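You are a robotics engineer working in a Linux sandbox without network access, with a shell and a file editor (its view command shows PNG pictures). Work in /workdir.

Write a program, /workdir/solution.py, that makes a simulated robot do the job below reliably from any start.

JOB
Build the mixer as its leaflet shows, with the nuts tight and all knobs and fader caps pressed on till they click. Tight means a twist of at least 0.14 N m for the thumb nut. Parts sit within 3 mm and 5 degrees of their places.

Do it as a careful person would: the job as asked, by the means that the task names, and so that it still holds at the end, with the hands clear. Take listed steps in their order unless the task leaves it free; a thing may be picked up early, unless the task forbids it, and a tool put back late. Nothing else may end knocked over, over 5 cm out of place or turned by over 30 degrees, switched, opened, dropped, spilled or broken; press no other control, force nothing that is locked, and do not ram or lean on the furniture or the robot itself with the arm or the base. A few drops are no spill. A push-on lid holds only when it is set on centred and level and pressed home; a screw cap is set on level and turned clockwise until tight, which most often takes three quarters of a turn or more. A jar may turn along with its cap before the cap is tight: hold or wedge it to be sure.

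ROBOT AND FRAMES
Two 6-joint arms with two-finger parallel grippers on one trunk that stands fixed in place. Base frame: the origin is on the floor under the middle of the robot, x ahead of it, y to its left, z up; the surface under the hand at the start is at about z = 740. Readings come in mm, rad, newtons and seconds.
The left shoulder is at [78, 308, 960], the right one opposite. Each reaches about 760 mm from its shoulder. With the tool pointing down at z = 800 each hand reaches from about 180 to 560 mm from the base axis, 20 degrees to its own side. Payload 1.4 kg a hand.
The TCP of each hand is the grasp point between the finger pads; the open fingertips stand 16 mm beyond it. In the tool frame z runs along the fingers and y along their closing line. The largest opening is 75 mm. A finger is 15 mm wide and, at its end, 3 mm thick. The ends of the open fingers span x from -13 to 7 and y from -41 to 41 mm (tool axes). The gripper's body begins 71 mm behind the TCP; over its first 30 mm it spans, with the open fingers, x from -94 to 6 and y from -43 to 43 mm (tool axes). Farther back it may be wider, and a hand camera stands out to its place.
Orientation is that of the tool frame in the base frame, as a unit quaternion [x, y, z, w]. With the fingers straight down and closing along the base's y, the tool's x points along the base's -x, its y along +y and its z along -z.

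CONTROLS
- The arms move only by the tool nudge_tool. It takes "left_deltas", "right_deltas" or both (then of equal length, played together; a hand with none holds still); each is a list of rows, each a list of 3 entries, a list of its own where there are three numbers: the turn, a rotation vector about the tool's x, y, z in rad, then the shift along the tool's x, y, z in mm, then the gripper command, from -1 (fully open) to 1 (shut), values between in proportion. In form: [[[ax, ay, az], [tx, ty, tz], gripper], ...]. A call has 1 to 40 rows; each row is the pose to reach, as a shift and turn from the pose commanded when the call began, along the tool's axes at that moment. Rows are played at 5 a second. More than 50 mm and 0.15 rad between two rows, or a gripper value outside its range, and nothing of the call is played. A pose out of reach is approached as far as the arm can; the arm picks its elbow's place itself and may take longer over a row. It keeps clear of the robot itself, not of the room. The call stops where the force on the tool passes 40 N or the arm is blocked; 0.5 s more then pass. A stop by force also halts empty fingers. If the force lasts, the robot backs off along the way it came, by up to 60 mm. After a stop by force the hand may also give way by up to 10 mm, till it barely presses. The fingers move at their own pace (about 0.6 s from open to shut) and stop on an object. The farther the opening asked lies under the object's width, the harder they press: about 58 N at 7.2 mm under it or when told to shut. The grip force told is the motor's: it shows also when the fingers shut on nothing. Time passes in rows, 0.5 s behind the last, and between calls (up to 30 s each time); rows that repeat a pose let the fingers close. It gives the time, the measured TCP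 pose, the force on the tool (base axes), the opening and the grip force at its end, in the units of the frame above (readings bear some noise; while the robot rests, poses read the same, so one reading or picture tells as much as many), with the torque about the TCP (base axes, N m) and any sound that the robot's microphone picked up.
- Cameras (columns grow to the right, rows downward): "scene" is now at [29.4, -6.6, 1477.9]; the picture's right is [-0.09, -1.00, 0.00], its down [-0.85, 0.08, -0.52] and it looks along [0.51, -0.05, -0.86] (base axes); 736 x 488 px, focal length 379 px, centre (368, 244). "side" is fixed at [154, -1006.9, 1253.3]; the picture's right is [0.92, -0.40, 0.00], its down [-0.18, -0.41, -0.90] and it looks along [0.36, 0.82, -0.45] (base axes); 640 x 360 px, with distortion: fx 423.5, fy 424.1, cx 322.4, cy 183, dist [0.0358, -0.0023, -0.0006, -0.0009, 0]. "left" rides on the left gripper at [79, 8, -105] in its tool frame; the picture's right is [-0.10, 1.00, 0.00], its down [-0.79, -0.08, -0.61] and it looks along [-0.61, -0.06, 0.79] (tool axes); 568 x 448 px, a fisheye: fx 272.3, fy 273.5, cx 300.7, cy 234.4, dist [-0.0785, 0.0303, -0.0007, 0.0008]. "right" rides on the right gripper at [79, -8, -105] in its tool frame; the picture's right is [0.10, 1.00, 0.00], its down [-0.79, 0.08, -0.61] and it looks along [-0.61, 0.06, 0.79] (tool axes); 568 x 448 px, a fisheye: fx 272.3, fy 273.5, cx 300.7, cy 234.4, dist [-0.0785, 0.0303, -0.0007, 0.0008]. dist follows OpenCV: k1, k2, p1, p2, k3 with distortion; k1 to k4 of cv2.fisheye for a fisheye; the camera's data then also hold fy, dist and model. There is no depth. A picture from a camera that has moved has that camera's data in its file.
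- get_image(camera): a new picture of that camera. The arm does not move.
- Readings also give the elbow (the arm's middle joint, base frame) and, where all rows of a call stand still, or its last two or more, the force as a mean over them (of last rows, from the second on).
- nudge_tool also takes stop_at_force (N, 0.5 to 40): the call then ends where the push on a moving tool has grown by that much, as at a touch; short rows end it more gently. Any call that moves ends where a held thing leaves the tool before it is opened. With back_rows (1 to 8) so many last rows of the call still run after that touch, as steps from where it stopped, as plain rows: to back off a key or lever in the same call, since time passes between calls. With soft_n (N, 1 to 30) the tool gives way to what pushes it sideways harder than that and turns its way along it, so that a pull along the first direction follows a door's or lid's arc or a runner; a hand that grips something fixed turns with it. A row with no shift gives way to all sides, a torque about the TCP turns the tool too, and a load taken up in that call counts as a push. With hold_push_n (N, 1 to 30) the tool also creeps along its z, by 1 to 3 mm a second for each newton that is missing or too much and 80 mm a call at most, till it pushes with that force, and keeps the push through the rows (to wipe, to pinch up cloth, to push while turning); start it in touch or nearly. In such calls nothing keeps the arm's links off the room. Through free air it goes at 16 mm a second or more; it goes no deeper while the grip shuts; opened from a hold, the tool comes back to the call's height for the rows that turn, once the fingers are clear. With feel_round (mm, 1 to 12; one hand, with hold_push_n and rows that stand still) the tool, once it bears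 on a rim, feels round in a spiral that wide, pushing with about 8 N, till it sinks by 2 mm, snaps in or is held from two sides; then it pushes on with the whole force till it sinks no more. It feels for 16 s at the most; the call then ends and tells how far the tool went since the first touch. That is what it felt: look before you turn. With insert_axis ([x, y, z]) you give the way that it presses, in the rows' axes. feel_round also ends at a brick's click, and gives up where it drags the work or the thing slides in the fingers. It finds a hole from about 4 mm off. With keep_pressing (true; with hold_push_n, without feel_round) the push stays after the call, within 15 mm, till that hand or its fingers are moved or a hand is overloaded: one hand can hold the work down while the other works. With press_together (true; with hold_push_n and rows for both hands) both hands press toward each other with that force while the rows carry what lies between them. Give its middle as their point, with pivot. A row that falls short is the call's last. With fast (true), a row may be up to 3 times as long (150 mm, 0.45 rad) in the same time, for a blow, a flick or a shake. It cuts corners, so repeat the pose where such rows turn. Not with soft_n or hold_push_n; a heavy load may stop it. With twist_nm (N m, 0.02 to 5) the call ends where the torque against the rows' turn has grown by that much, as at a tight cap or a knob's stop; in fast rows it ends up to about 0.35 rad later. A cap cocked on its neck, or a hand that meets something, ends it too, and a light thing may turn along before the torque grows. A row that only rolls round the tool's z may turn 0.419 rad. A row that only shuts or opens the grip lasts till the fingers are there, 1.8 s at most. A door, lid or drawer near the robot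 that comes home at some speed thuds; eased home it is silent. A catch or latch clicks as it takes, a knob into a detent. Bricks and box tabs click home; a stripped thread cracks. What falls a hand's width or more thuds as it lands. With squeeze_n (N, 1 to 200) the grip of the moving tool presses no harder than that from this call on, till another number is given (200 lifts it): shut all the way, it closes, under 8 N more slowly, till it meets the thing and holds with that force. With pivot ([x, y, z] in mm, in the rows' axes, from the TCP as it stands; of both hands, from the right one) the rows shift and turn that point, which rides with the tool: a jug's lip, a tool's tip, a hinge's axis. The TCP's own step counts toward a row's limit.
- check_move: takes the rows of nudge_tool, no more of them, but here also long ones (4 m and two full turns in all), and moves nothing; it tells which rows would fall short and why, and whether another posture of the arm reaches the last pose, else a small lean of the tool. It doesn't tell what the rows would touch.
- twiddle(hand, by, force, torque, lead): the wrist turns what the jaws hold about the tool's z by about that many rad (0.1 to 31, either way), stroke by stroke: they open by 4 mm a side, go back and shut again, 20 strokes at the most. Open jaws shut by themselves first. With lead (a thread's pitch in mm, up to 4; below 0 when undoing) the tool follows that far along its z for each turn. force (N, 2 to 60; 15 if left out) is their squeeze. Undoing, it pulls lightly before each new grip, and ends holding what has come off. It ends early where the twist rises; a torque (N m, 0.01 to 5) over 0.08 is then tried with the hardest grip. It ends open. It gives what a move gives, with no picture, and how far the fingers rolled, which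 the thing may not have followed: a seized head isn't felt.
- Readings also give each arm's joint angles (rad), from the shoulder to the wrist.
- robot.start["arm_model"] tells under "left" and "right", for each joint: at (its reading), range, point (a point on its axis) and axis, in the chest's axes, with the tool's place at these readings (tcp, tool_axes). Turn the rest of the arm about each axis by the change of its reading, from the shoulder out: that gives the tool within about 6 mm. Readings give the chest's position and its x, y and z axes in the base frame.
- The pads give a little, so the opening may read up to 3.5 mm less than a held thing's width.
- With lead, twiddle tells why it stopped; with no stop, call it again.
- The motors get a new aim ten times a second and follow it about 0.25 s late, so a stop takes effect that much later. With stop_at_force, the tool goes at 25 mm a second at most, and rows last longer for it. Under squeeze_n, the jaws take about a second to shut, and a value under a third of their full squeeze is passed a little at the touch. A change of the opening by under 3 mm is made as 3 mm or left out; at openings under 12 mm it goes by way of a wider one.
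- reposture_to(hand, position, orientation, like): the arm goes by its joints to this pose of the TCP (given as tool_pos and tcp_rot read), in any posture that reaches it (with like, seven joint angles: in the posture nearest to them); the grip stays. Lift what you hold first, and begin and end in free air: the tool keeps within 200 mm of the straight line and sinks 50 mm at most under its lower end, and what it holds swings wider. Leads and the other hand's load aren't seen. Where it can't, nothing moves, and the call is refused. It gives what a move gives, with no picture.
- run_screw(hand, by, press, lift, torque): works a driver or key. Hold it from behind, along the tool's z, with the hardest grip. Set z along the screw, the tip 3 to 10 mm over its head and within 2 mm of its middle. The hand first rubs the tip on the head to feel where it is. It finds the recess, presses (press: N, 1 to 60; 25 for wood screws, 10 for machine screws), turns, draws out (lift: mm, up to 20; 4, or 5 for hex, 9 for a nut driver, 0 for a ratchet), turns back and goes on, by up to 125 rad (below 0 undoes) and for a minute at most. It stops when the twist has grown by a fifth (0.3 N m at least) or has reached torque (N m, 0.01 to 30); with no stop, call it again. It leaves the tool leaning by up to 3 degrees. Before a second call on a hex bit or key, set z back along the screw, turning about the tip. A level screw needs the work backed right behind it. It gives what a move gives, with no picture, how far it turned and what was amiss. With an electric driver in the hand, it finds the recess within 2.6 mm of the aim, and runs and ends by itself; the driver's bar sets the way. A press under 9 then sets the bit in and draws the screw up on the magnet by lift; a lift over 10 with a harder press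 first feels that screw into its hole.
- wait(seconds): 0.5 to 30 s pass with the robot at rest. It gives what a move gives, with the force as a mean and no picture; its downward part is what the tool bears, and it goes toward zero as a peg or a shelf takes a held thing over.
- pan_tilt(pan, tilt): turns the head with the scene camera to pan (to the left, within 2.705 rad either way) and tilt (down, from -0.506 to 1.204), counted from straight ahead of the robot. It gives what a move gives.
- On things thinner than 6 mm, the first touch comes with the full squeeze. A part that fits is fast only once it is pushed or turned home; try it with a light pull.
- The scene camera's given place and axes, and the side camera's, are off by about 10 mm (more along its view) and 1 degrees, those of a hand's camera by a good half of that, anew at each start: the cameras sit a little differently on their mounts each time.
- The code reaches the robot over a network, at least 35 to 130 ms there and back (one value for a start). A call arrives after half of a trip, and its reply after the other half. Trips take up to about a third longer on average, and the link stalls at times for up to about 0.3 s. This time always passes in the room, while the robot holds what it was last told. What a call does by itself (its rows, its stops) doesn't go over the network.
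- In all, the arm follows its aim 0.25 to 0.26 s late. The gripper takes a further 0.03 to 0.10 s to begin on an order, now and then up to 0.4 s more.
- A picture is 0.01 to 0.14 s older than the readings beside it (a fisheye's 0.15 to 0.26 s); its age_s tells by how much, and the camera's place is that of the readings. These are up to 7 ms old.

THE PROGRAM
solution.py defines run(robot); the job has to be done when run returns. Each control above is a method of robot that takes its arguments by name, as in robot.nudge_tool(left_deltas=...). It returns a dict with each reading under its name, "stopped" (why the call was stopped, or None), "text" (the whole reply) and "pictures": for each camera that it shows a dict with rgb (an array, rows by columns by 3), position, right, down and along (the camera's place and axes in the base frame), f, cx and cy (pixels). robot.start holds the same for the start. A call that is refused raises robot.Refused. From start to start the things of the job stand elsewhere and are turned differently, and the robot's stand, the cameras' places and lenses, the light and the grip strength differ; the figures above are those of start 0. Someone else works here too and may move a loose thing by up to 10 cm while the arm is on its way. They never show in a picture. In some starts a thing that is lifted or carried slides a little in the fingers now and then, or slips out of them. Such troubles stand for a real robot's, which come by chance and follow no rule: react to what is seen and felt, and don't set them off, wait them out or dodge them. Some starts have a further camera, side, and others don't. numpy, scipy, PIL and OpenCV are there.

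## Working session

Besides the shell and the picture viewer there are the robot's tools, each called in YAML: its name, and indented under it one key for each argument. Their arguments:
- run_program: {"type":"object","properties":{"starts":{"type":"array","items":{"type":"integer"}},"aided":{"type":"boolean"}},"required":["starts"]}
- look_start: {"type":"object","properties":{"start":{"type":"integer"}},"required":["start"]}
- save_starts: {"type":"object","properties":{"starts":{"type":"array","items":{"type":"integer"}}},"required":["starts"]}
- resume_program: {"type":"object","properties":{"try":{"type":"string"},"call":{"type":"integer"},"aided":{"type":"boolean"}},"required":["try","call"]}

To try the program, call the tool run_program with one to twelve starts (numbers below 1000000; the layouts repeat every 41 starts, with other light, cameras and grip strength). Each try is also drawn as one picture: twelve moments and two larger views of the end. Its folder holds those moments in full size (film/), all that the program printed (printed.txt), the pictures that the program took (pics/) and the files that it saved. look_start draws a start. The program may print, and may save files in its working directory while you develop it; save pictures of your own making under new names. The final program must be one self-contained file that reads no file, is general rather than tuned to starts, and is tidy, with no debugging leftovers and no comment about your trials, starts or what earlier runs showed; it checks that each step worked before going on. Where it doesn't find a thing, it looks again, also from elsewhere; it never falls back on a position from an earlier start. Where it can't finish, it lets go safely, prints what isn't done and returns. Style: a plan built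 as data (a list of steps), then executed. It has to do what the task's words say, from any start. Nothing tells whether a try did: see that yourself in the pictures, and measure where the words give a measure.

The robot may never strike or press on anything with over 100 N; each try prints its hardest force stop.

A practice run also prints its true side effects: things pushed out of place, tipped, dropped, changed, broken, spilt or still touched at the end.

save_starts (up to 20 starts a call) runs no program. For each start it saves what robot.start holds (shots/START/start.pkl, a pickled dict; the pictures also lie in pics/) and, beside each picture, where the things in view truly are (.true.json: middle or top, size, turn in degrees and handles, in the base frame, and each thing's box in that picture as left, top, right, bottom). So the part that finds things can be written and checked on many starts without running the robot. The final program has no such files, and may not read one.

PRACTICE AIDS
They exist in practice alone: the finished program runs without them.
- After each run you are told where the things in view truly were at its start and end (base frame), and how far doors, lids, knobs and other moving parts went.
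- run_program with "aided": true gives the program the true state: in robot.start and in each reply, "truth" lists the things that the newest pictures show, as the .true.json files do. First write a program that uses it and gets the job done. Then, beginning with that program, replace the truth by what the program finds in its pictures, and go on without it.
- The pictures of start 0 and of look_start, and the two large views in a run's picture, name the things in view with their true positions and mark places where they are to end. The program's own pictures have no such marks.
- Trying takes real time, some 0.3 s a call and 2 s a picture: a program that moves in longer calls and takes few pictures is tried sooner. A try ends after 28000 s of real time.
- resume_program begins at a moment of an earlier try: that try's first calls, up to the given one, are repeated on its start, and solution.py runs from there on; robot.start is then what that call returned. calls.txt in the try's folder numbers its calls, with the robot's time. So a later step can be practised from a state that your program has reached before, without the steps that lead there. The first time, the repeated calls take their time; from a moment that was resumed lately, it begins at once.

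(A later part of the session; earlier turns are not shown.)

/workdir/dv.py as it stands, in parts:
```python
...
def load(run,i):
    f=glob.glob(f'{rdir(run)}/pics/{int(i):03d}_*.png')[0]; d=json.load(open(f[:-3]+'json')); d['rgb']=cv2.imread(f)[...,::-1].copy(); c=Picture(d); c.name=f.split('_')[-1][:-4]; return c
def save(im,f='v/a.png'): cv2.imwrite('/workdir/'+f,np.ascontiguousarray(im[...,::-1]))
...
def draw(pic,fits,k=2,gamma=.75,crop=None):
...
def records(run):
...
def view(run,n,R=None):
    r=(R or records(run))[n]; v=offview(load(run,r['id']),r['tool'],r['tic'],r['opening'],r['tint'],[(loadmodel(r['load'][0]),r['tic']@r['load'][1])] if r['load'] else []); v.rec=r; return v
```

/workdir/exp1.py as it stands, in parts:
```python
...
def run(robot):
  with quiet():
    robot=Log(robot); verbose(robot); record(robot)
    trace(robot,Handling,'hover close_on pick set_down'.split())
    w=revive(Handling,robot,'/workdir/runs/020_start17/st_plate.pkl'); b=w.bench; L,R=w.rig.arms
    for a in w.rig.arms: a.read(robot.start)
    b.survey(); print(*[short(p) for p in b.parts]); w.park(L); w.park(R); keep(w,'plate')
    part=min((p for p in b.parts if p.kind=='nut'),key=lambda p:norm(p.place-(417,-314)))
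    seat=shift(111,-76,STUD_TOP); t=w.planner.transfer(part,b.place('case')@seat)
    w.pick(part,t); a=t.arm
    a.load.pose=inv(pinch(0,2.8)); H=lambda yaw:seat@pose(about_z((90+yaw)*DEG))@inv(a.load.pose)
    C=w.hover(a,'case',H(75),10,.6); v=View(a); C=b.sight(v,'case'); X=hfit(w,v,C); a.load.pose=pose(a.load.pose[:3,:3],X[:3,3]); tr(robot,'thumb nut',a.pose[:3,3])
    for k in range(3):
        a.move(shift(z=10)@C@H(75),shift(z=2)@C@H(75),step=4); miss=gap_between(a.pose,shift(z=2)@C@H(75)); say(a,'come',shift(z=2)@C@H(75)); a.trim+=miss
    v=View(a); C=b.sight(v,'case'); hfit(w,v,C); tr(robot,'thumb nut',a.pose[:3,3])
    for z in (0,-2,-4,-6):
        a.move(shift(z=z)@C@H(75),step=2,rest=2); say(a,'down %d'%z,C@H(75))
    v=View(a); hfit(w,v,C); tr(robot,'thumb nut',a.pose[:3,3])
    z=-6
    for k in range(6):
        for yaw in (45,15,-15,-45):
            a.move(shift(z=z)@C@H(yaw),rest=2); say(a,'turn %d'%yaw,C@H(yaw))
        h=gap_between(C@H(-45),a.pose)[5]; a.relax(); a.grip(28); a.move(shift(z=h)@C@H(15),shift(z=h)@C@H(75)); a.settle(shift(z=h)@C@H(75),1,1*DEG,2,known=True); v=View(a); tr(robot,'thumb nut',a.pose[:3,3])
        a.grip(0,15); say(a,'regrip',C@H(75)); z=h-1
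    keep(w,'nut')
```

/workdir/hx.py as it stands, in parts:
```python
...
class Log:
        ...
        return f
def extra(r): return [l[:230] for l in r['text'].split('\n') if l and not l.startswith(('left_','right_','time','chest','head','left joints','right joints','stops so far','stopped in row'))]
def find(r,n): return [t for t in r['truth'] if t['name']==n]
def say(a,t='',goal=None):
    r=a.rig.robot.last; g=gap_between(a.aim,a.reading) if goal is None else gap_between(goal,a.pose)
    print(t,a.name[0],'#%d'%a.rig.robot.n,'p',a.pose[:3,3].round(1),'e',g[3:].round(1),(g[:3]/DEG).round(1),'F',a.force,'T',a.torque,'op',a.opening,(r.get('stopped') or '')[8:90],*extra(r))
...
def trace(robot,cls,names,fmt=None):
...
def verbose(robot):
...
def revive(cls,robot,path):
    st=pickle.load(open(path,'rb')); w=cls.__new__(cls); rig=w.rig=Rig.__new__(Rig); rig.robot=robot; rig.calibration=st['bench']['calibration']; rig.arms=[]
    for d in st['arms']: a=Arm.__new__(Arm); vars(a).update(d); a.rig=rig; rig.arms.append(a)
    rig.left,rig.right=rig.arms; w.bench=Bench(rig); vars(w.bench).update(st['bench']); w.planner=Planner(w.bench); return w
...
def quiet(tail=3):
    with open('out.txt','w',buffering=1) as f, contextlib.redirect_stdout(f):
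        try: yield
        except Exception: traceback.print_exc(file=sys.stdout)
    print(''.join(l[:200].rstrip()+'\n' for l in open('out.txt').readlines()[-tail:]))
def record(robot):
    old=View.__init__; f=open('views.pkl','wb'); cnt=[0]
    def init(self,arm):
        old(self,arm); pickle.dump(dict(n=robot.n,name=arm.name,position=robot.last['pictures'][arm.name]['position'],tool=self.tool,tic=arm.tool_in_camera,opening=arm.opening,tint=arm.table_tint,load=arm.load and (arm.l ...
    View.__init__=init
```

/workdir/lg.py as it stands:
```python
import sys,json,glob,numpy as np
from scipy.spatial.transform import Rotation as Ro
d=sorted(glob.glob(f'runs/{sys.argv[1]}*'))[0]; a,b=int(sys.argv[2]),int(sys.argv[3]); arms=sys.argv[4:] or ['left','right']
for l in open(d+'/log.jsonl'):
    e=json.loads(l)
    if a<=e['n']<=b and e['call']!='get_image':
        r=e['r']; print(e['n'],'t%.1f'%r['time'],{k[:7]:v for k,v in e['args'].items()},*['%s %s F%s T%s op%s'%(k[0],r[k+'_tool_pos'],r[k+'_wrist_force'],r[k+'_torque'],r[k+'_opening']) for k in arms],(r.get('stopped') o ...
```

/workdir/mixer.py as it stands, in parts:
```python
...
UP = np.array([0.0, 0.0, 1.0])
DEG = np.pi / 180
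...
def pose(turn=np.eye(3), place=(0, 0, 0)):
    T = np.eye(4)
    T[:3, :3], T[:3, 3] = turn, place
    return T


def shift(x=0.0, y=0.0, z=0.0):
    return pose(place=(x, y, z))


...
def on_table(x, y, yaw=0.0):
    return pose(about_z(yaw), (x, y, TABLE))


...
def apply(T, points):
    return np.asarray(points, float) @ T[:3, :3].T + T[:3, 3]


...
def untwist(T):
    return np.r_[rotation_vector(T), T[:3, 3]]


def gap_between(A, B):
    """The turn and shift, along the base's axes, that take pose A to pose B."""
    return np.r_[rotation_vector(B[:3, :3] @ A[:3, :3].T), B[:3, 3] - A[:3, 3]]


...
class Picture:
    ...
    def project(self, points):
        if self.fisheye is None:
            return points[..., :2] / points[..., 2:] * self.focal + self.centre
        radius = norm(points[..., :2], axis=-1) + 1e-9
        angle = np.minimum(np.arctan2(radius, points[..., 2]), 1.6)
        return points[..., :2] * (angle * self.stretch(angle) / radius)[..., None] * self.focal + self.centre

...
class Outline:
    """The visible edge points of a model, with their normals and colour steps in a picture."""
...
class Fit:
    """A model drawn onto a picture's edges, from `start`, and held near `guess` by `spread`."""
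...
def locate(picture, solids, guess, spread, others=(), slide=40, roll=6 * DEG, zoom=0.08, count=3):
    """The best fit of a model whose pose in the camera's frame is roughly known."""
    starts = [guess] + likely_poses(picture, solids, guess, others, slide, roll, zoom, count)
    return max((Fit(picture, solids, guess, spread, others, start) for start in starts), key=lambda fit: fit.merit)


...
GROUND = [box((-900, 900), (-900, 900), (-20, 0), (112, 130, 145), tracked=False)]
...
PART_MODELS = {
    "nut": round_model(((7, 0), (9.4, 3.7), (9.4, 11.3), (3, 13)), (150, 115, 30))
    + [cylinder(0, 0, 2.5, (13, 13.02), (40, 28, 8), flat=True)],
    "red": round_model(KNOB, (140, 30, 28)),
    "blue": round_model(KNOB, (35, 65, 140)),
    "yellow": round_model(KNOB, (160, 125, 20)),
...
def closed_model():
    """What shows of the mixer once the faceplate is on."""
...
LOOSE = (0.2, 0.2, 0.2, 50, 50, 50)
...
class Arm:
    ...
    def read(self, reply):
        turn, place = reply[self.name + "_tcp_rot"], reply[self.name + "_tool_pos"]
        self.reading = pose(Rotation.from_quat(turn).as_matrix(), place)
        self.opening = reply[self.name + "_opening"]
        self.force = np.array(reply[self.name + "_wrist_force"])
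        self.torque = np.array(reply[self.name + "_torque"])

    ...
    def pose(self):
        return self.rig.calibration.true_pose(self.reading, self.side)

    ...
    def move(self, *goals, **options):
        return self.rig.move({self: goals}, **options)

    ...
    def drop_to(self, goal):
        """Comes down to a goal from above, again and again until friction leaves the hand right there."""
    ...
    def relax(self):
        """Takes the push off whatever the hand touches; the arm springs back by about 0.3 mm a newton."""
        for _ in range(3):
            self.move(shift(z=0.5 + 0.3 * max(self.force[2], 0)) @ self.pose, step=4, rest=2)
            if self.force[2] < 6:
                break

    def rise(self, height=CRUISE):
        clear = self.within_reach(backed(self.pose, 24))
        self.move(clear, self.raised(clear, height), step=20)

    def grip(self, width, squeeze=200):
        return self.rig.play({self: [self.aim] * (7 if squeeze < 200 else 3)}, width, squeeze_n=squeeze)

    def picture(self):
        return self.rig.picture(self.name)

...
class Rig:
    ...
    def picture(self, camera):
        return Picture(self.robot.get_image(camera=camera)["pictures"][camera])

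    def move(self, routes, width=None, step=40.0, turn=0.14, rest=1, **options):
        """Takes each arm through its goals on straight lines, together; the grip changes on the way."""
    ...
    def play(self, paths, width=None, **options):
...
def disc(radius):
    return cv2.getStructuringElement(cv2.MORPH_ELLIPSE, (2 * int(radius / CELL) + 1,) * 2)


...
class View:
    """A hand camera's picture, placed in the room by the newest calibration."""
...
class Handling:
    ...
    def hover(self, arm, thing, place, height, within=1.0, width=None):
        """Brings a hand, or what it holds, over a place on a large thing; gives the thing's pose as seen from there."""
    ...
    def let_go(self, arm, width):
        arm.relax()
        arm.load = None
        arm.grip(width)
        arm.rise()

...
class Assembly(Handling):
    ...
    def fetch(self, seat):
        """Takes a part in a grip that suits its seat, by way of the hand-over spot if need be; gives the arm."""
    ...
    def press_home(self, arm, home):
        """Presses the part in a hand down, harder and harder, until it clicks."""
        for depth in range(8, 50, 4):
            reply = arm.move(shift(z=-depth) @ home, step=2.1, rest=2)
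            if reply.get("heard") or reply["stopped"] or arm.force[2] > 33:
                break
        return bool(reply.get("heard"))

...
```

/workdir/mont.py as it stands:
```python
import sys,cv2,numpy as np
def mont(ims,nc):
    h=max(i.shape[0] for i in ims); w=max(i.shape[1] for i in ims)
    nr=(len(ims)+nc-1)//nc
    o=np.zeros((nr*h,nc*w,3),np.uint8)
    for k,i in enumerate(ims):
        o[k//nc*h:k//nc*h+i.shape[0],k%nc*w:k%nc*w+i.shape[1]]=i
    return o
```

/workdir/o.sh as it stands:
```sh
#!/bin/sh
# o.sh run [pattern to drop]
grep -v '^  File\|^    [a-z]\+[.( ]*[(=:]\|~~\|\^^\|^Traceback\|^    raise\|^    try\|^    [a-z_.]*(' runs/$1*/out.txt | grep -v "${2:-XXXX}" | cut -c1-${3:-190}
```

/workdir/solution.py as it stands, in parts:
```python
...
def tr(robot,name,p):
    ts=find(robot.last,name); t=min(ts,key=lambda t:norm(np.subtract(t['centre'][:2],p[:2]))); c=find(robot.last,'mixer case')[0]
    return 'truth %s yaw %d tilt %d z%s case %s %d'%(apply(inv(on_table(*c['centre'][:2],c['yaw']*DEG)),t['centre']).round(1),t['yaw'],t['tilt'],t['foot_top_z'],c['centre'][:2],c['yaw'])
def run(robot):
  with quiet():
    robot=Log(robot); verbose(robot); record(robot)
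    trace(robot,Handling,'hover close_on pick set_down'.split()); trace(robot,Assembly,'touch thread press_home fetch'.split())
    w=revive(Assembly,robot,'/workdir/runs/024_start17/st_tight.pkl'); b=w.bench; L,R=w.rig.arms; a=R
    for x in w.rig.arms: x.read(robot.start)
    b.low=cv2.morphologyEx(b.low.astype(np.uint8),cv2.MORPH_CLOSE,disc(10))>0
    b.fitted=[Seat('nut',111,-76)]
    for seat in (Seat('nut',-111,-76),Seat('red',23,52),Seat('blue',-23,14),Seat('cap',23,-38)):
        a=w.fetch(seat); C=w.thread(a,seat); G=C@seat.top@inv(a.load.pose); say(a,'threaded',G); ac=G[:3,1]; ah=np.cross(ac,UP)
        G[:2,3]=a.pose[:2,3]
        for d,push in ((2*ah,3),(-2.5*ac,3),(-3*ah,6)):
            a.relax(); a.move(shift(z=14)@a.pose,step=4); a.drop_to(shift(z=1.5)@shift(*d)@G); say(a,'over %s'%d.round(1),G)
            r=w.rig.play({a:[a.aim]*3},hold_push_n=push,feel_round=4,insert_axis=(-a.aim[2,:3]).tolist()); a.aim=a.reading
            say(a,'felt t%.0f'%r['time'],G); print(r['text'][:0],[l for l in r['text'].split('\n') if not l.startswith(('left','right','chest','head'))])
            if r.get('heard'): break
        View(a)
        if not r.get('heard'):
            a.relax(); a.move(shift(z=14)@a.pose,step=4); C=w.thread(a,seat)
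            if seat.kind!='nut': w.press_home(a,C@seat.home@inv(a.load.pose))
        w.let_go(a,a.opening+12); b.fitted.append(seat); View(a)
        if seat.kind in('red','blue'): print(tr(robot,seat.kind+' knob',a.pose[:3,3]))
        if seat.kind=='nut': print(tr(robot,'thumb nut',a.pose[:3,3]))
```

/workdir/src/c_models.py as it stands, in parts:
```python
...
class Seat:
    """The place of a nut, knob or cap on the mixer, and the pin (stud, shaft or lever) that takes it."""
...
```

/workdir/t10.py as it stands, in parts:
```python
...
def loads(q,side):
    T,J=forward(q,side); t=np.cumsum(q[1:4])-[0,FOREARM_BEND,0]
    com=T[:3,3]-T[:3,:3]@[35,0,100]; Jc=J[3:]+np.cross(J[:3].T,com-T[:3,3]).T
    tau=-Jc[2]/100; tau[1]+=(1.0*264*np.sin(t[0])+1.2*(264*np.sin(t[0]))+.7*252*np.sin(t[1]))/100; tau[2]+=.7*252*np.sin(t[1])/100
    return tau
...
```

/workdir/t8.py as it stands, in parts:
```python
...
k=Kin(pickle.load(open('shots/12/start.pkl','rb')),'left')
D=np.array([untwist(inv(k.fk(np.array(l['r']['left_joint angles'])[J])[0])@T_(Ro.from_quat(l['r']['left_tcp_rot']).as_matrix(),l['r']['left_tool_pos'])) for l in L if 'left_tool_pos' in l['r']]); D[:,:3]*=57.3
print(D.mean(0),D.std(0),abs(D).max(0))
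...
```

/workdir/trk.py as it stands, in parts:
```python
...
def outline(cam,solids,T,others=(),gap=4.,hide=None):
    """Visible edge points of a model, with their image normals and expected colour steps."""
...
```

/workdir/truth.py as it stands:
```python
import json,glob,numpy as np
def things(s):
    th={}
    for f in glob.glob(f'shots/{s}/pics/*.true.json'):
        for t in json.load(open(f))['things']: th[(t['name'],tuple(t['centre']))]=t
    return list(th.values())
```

```bash
cd /workdir; cat runs/026_start17/out.txt | cut -c1-260; python3 lg.py 026 0 2
```

```text
    #1 stopped in row 4 (right hand): the held thing left the tool; the commanded pose is now the measured one
[0-1] pick RAISED Trouble('the right arm was stopped on its way')
[0-1] fetch RAISED Trouble('the right arm was stopped on its way')
Traceback (most recent call last):
  File "/workdir/hx.py", line 98, in quiet
    try: yield
         ^^^^^
  File "solution.py", line 15, in run
    a=w.fetch(seat); C=w.thread(a,seat); G=C@seat.top@inv(a.load.pose); say(a,'threaded',G); ac=G[:3,1]; ah=np.cross(ac,UP)
  File "/workdir/hx.py", line 59, in g
    try: r=f(self,*a,**k)
           ~^^^^^^^^^^^^^
  File "/workdir/mixer.py", line 1759, in fetch
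    self.pick(part, transfer)
    ~~~~~~~~~^^^^^^^^^^^^^^^^
  File "/workdir/hx.py", line 59, in g
    try: r=f(self,*a,**k)
           ~^^^^^^^^^^^^^
  File "/workdir/mixer.py", line 1525, in pick
    self.park(self.rig.other(arm))
    ~~~~~~~~~^^^^^^^^^^^^^^^^^^^^^
  File "/workdir/mixer.py", line 1471, in park
    arm.travel(goal)
    ~~~~~~~~~~^^^^^^
  File "/workdir/mixer.py", line 703, in travel
    self.follow(self.way_to(goal), width)
    ~~~~~~~~~~~^^^^^^^^^^^^^^^^^^^^^^^^^^
  File "/workdir/mixer.py", line 700, in follow
    raise Trouble(f"the {self.name} arm was stopped on its way")
mixer.Trouble: the right arm was stopped on its way
0 t647.3 {} l [350.0, 412.8, 949.6] F[0.2, 0.1, 0.4] T[0.01, 0.03, -0.01] op0.0 r [394.4, -96.9, 815.7] F[-3.5, -3.3, 0.3] T[0.04, 0.0, 0.04] op18.7  taken
1 t649.4 {'right_d': 20} l [350.0, 412.8, 949.6] F[0.1, -0.3, 0.3] T[-0.02, -0.03, 0.0] op0.0 r [398.3, -119.5, 877.6] F[-1.5, 0.1, -0.1] T[0.03, 0.03, -0.04] op0.0 stopped in row 4 (right hand): the held thing left the tool;
```

```bash
cd /workdir; sed -i "s/^    b.fitted=\[Seat('nut',111,-76)\]/    b.fitted=[Seat('nut',111,-76)]; a.aim=a.reading; a.load=None; a.grip(32); a.rise()/" solution.py; grep -n "b.fitted=" solution.py
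```

```text
13:    b.fitted=[Seat('nut',111,-76)]; a.aim=a.reading; a.load=None; a.grip(32); a.rise()
```

resume_program:
  try: "024_start17"
  call: 400
  aided: true

```text
start 17: the program ran to its end; ended at 739 s after 49 calls; force stops 0; side effects: mx nut0 is still touched; picture: runs/027_start17/film.png
truly, at the start (base frame, mm): mixer case middle [559.0, 60.0, 770.0], turned -91.0 degrees; channel card middle [546.0, 378.0, 776.0], turned -92.0 degrees; channel card middle [542.0, 246.0, 776.0], turned -92.0 degrees; channel card middle [544.0, 334.0, 776.0], turned -92.0 degrees; main card middle [543.0, 290.0, 776.0], turned -92.0 degrees; faceplate middle [632.0, -354.0, 758.0], turned -172.0 degrees; thumb nut middle [389.0, 369.0, 746.0], turned -126.0 degrees; thumb nut middle [570.0, 433.0, 746.0], turned -171.0 degrees; thumb nut middle [417.0, -314.0, 746.0], turned 88.0 degrees; thumb nut middle [460.0, -378.0, 746.0], turned 3.0 degrees; red knob middle [627.0, 451.0, 749.0], turned -26.0 degrees; red knob middle [423.0, 148.0, 749.0], turned 76.0 degrees; red knob middle [421.0, -84.0, 749.0], turned 105.0 degrees; blue knob middle [425.0, 84.0, 749.0], turned 39.0 degrees; blue knob middle [645.0, -167.0, 749.0], turned -52.0 degrees; blue knob middle [384.0, -98.0, 749.0], turned -172.0 degrees
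truly, at the end (base frame, mm): mixer case middle [463.0, 6.0, 770.0], turned -85.0 degrees; channel card middle [457.0, 75.0, 778.0], turned -85.0 degrees; channel card middle [466.0, -16.0, 778.0], turned -85.0 degrees; channel card middle [461.0, 29.0, 778.0], turned -85.0 degrees; main card middle [470.0, -62.0, 778.0], turned -85.0 degrees; faceplate middle [464.0, 7.0, 808.0], turned -85.0 degrees; thumb nut middle [377.0, 114.0, 807.0], turned 147.0 degrees; thumb nut middle [570.0, 433.0, 746.0], turned -171.0 degrees; thumb nut middle [398.0, -111.0, 799.0], turned 168.0 degrees; thumb nut middle [460.0, -378.0, 746.0], turned 3.0 degrees; red knob middle [627.0, 451.0, 749.0], turned -26.0 degrees; red knob middle [388.0, 276.0, 749.0], turned 150.0 degrees; red knob middle [391.0, -187.0, 749.0], turned 45.0 degrees; blue knob middle [417.0, 320.0, 749.0], turned 114.0 degrees; blue knob middle [645.0, -167.0, 749.0], turned -52.0 degrees; blue knob middle [479.0, -190.0, 749.0], turned 173.0 degrees
  File "/workdir/mixer.py", line 1798, in thread
    raise Trouble(f"the {seat.kind} part does not go over its pin")
mixer.Trouble: the nut part does not go over its pin
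```

```bash
cd /workdir; ./o.sh 027 XXX 220; python3 lg.py 027 8 49 l | cut -c1-150
```

```text
[8-9] close_on L(op17.7) nut -> 
[2-9] pick nut(370,373) T(l,-7,w19,tilt0) -> 
[2-9] fetch <mixer.Seat object at 0x7fc36817e490> -> L(op17.7)
    see case l #11 q0.81 429  jump [0.4 0.9] res [0.5 1.9 0.8] [ 0.  -0.2 -0.1]
    see case l #13 q0.79 420  jump [-0.   0.3] res [0.1 0.7 0.2] [ 0.1 -0.3 -0.2]
[9-13] hover L(op17.7) case (-111.0,-76.0,60.5;0.0) 12 2.00 -> (446.0,9.3,740.2;-85.0)
[13-15] touch L(op17.7) (364.5,114.8,819.3;85.9) -> -2.87
[16-19] touch L(op17.7) (361.2,111.6,818.3;85.9) -> -1.74
[19-21] touch L(op17.7) (362.0,110.4,818.3;85.9) -> -1.90
[21-23] touch L(op17.7) (360.3,112.8,818.3;85.9) -> -3.47
[23-25] touch L(op17.7) (362.2,112.3,818.3;85.9) -> -2.45
[25-27] touch L(op17.7) (360.1,110.8,818.3;85.9) -> -3.84
[27-32] touch L(op17.7) (362.9,109.1,818.3;85.9) -> -2.07
[32-35] touch L(op16.7) (359.4,114.1,818.3;85.9) -> -2.91
[35-37] touch L(op16.7) (363.2,111.2,818.3;85.9) -> -1.85
[37-41] touch L(op16.7) (359.1,112.0,818.3;85.9) -> -3.19
[41-47] touch L(op16.7) (360.8,109.5,818.3;85.9) -> -1.61
[47-49] touch L(op16.7) (361.5,113.7,818.3;85.9) -> -1.38
[9-49] thread RAISED Trouble('the nut part does not go over its pin')
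mixer.Trouble: the nut part does not go over its pinTraceback (most recent call last):
  File "/workdir/lg.py", line 7, in <module>
    r=e['r']; print(e['n'],'t%.1f'%r['time'],{k[:7]:v for k,v in e['args'].items()},*['%s %s F%s T%s op%s'%(k[0],r[k+'_tool_pos'],r[k+'_wrist_force'],r[k+'_torque'],r[k+'_opening']) for k in arms],(r.get('stopped') or '')[:60],*r['extra'])
                                                                                                                 ~^^^^^^^^^^^^^^^
KeyError: 'l_tool_pos'
```

```bash
cd /workdir; python3 - <<'E'
import json,numpy as np
from mixer import *
for l in open('runs/027_start17/log.jsonl'):
    e=json.loads(l); r=e['r']
    if e['n']>=12:
        t=min([t for t in r['truth'] if t['name']=='thumb nut'],key=lambda t:norm(np.subtract(t['centre'][:2],(377,114))))
        print(e['n'],e['args'].get('left_deltas'),r['left_tool_pos'],r['left_wrist_force'],r['left_opening'],t['centre'],t['tilt'],t['foot_top_z'])
E
cat > t22.py <<'E'
from dv import *
import sys
run=sys.argv[1]; R=records(run); print(list(R))
ims=[]
for n in map(int,sys.argv[2:]):
    v=view(run,n,R); c=v.picture.project(apply(v.rec['tic'],(0,0,22)))
    x,y=c.astype(int); im=v.picture.rgb.copy(); k=5
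    im=cv2.resize((255*(im/255.)**.75).astype(np.uint8),None,fx=k,fy=k,interpolation=cv2.INTER_CUBIC); im2=im.copy()
    f=locate(v.picture,closed_model()+GROUND,inv(v.camera)@v.rec['things']['case'],LOOSE,[v.fingers,*v.held],20)
    os=[f.outline.pixels]+[Outline(v.picture,m,T,[v.fingers],2).pixels for m,T in v.held]
    for p in np.vstack(os): cv2.circle(im2,tuple(np.round((p+.5)*k-.5).astype(int)),1,(0,255,255),-1)
    ims.append(np.vstack([i[(y-50)*k:(y+30)*k,(x-40)*k:(x+40)*k][::-1,::-1] for i in (im,im2)]))
save(np.hstack(ims))
E
python3 t22.py 027 11 13 16
```

```text
12 2 [373.9, 97.9, 831.5] [2.3, -0.9, 0.8] 17.7 [379.0, 109.0, 821.0] 0 [815.0, 828.0]
[5, 11, 13, 16]Traceback (most recent call last):
  File "<stdin>", line 7, in <module>
KeyError: 'left_tool_pos'
```

View /workdir/v/a.png

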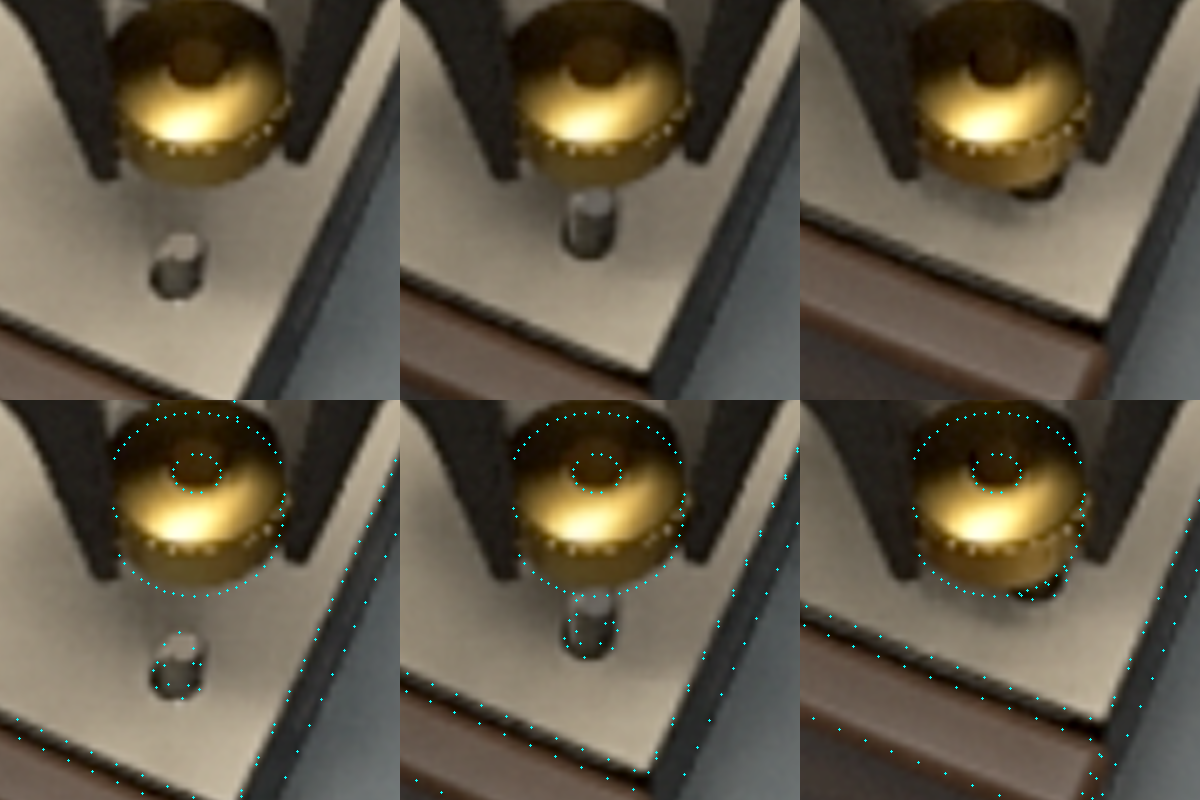

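```bash
cd /workdir; python3 - <<'E'
import json,numpy as np
from mixer import *
for l in open('runs/027_start17/log.jsonl'):
    e=json.loads(l); r=e['r']
    if e['n']>=12 and 'left_tool_pos' in r and r['left_tool_pos'][2]<820:
        t=min([t for t in r['truth'] if t['name']=='thumb nut'],key=lambda t:norm(np.subtract(t['centre'][:2],(377,114))))
        print(e['n'],e['args'].get('left_deltas'),r['left_tool_pos'],r['left_wrist_force'],r['left_opening'],t['centre'],t['tilt'],t['foot_top_z'])
E
ls runs/027_start17/pics | head -30; cat runs/027_start17/pics/*_left.json | head -5
```

```text
15 8 [377.9, 100.4, 815.7] [1.4, -1.0, 13.4] 17.7 [383.0, 112.0, 807.0] 0 [800.0, 814.0]
19 8 [374.2, 97.7, 815.9] [3.9, -2.0, 14.3] 17.7 [380.0, 110.0, 807.0] 1 [800.0, 814.0]
21 8 [375.1, 96.6, 815.7] [3.1, -2.4, 15.5] 17.7 [381.0, 109.0, 807.0] 1 [800.0, 814.0]
23 8 [373.5, 98.9, 814.1] [3.8, -3.4, 11.2] 17.7 [378.0, 110.0, 805.0] 0 [798.0, 811.0]
25 8 [375.0, 98.8, 815.3] [0.2, -2.7, 16.3] 17.7 [380.0, 109.0, 807.0] 1 [800.0, 814.0]
27 8 [372.5, 97.3, 813.8] [2.0, -1.1, 11.9] 17.7 [378.0, 110.0, 805.0] 0 [798.0, 811.0]
32 8 [375.2, 95.7, 815.6] [3.5, -3.0, 14.7] 17.7 [380.0, 107.0, 807.0] 0 [800.0, 814.0]
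35 9 [374.1, 98.1, 815.0] [1.9, -2.0, 13.9] 16.7 [378.0, 111.0, 805.0] 8 [797.0, 813.0]
37 8 [375.8, 97.4, 815.8] [-1.6, 0.8, 13.3] 16.7 [380.0, 110.0, 807.0] 2 [800.0, 814.0]
41 8 [373.4, 98.2, 814.5] [-0.9, 0.9, 11.0] 16.7 [378.0, 110.0, 805.0] 0 [798.0, 811.0]
47 8 [373.3, 96.7, 815.9] [0.2, -0.4, 13.6] 16.7 [377.0, 111.0, 807.0] 1 [800.0, 814.0]
49 8 [373.9, 100.1, 816.2] [2.3, -3.0, 14.9] 16.7 [377.0, 114.0, 807.0] 1 [800.0, 814.0]
452_right.json
452_right.png
457_left.json
457_left.png
463_left.json
463_left.png
465_left.json
465_left.png
468_left.json
468_left.png
{"position": [305.3, 360.7, 900.7], "right": [-0.1766, 0.9841, -0.0212], "down": [0.7233, 0.1443, 0.6752], "along": [0.6675, 0.1039, -0.7373], "f": 272.3, "cx": 300.7, "cy": 234.4, "fy": 273.5, "dist": [-0.0785, 0.0303, -0.0007, 0.0008], "model": "fisheye", "age_s": 0.225}{"position": [328.2, 171.1, 936.2], "right": [0.8549, 0.5188, 0.0004], "down": [0.3819, -0.6297, 0.6765], "along": [0.3511, -0.5782, -0.7365], "f": 272.3, "cx": 300.7, "cy": 234.4, "fy": 273.5, "dist": [-0.0785, 0.0303, -0.0007, 0.0008], "model": "fisheye", "age_s": 0.243}{"position": [329.4, 173.9, 927.9], "right": [0.8587, 0.5125, 0.0014], "down": [0.3764, -0.6326, 0.6769], "along": [0.3478, -0.5807, -0.7361], "f": 272.3, "cx": 300.7, "cy": 234.4, "fy": 273.5, "dist": [-0.0785, 0.0303, -0.0007, 0.0008], "model": "fisheye", "age_s": 0.218}{"position": [333.3, 175.8, 912.5], "right": [0.8638, 0.5038, 0.01], "down": [0.3659, -0.6407, 0.675], "along": [0.3464, -0.5794, -0.7378], "f": 272.3, "cx": 300.7, "cy": 234.4, "fy": 273.5, "dist": [-0.0785, 0.0303, -0.0007, 0.0008], "model": "fisheye", "age_s": 0.245}
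```

```bash
cd /workdir; cat > t24.py <<'E'
from dv import *
import sys
run=sys.argv[1]; R=records(run); ims=[]
for n in map(int,sys.argv[2:]):
    v=view(run,n,R); r=v.rec; kind,X=r['load']
    f=locate(v.picture,closed_model()+GROUND,inv(v.camera)@r['things']['case'],LOOSE,[v.fingers,*v.held],20)
    fit=Fit(v.picture,PART_MODELS[kind],r['tic']@X,(0.01,0.01,0.02,3,3,0.2),[v.fingers,(closed_model()+GROUND,f.pose)],reaches=(8,5,3,2,2),spacing=2.0)
    print(n,fit.quality,len(fit.outline),untwist(inv(r['tic']@X)@fit.pose),X[:3,3])
    im=draw(v.picture,[fit],6,crop=12); ims.append(cv2.resize(im,(400,400)))
save(np.hstack(ims))
E
python3 t24.py 027 11 13 16
```

```text
11 0.45 60 [ 0.   -0.   -0.    0.91  1.01  0.  ] [ 1.2  0.  18.8]
13 0.39344262295081966 61 [ 0.   -0.   -0.    0.72  0.82 -0.01] [ 1.2  0.  18.8]
16 0.4576271186440678 59 [ 0.   -0.   -0.    0.71  0.29 -0.02] [ 1.2  0.  18.8]
```

View /workdir/v/a.png

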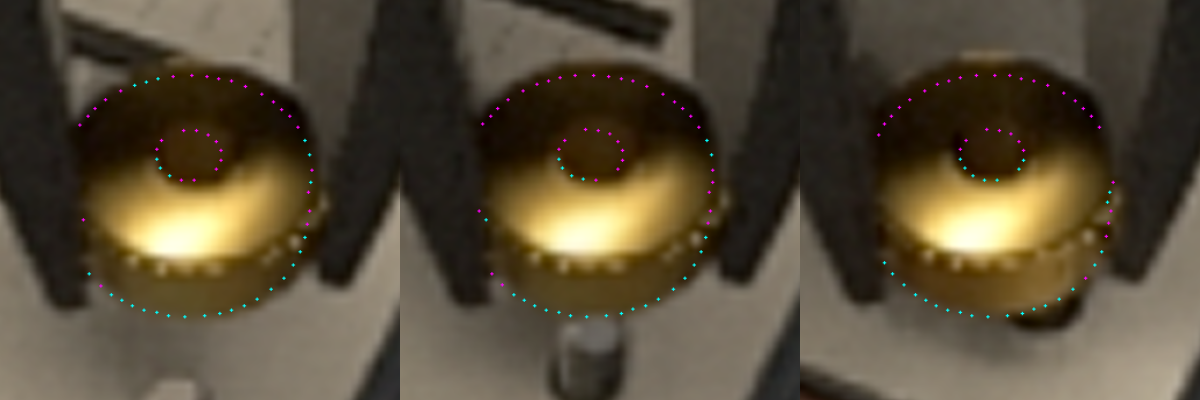

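```bash
cd /workdir; cat > solution.py <<'E'
import sys; sys.path.insert(0,'/workdir')
from hx import *
def tr(robot,name,p):
    ts=find(robot.last,name); t=min(ts,key=lambda t:norm(np.subtract(t['centre'][:2],p[:2]))); c=find(robot.last,'mixer case')[0]
    return 'truth %s yaw %d tilt %d z%s case %s %d'%(apply(inv(on_table(*c['centre'][:2],c['yaw']*DEG)),t['centre']).round(1),t['yaw'],t['tilt'],t['foot_top_z'],c['centre'][:2],c['yaw'])
def run(robot):
  with quiet():
    robot=Log(robot); verbose(robot); record(robot)
    trace(robot,Handling,'hover close_on pick set_down'.split()); trace(robot,Assembly,'touch thread press_home fetch'.split())
    w=revive(Assembly,robot,'/workdir/runs/024_start17/st_tight.pkl'); b=w.bench; L,R=w.rig.arms; a=R
    for x in w.rig.arms: x.read(robot.start)
    b.low=cv2.morphologyEx(b.low.astype(np.uint8),cv2.MORPH_CLOSE,disc(10))>0
    b.fitted=[Seat('nut',111,-76)]; a.aim=a.reading; a.load=None; a.grip(32); a.rise()
    for seat in (Seat('nut',-111,-76),Seat('red',23,52),Seat('blue',-23,14),Seat('cap',23,-38)):
        a=w.fetch(seat); C=w.hover(a,'case',seat.top,12,2.0); G=C@seat.top@inv(a.load.pose); ac=G[:3,1]; ah=np.cross(ac,UP)
        name={'nut':'thumb nut','cap':'mixer case'}.get(seat.kind,seat.kind+' knob')
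        for d,push in ((2*ah,2),(-2.5*ac,2),(-3*ah,4),(2.5*ac,4),(0*ah,4)):
            a.drop_to(shift(z=2.5)@shift(*d)@G); say(a,'over %s t%.0f'%(d.round(1),robot.last['time']),G); print(tr(robot,name,a.pose[:3,3]))
            r=w.rig.play({a:[a.aim]*3},hold_push_n=push,feel_round=4,insert_axis=(-a.aim[2,:3]).tolist()); a.aim=a.reading
            say(a,'felt t%.0f'%r['time'],G); print(tr(robot,name,a.pose[:3,3]))
            if r.get('heard') or not d.any(): break
            a.relax(); a.move(shift(z=14)@a.pose,step=4)
        View(a)
        if not r.get('heard') and seat.kind!='nut' and gap_between(G,a.pose)[5]<-5: w.press_home(a,C@seat.home@inv(a.load.pose))
        w.let_go(a,a.opening+12); b.fitted.append(seat); View(a); print(tr(robot,name,a.pose[:3,3]))
E
sed -i 's/def extra(r): return \[l\[:230\]/def extra(r): return [l[:400]/' hx.py
```

```text
(no output)
```

resume_program:
  try: "024_start17"
  call: 400
  aided: true

```text
start 17: the program ran to its end; ended at 1248 s after 201 calls; force stops 0; side effects: none; picture: runs/028_start17/film.png
truly, at the start (base frame, mm): mixer case middle [559.0, 60.0, 770.0], turned -91.0 degrees; channel card middle [546.0, 378.0, 776.0], turned -92.0 degrees; channel card middle [542.0, 246.0, 776.0], turned -92.0 degrees; channel card middle [544.0, 334.0, 776.0], turned -92.0 degrees; main card middle [543.0, 290.0, 776.0], turned -92.0 degrees; faceplate middle [632.0, -354.0, 758.0], turned -172.0 degrees; thumb nut middle [389.0, 369.0, 746.0], turned -126.0 degrees; thumb nut middle [570.0, 433.0, 746.0], turned -171.0 degrees; thumb nut middle [417.0, -314.0, 746.0], turned 88.0 degrees; thumb nut middle [460.0, -378.0, 746.0], turned 3.0 degrees; red knob middle [627.0, 451.0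, 749.0], turned -26.0 degrees; red knob middle [423.0, 148.0, 749.0], turned 76.0 degrees; red knob middle [421.0, -84.0, 749.0], turned 105.0 degrees; blue knob middle [425.0, 84.0, 749.0], turned 39.0 degrees; blue knob middle [645.0, -167.0, 749.0], turned -52.0 degrees; blue knob middle [384.0, -98.0, 749.0], turned -172.0 degrees
truly, at the end (base frame, mm): mixer case middle [463.0, 7.0, 770.0], turned -85.0 degrees; channel card middle [456.0, 75.0, 778.0], turned -85.0 degrees; channel card middle [465.0, -16.0, 778.0], turned -85.0 degrees; channel card middle [460.0, 29.0, 778.0], turned -84.0 degrees; main card middle [470.0, -62.0, 778.0], turned -84.0 degrees; faceplate middle [463.0, 7.0, 808.0], turned -85.0 degrees; thumb nut middle [377.0, 110.0, 805.0], turned 147.0 degrees; thumb nut middle [570.0, 433.0, 746.0], turned -171.0 degrees; thumb nut middle [398.0, -111.0, 799.0], turned 169.0 degrees; thumb nut middle [460.0, -378.0, 746.0], turned 3.0 degrees; red knob middle [627.0, 451.0, 749.0], turned -26.0 degrees; red knob middle [388.0, 276.0, 749.0], turned 150.0 degrees; red knob middle [525.0, 0.0, 801.0], turned 143.0 degrees; blue knob middle [474.0, 31.0, 803.0], turned 152.0 degrees; blue knob middle [645.0, -167.0, 749.0], turned -52.0 degrees; blue knob middle [479.0, -190.0, 749.0], turned 173.0 degrees
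    #197  heard: snap
[193-197] press_home R(op12.2) (412.5,-16.4,813.1;-90.9) -> True
truth [ 0. -0. 30.] yaw -85 tilt 0 z[740.0, 800.0] case [463.0, 7.0] -85
```

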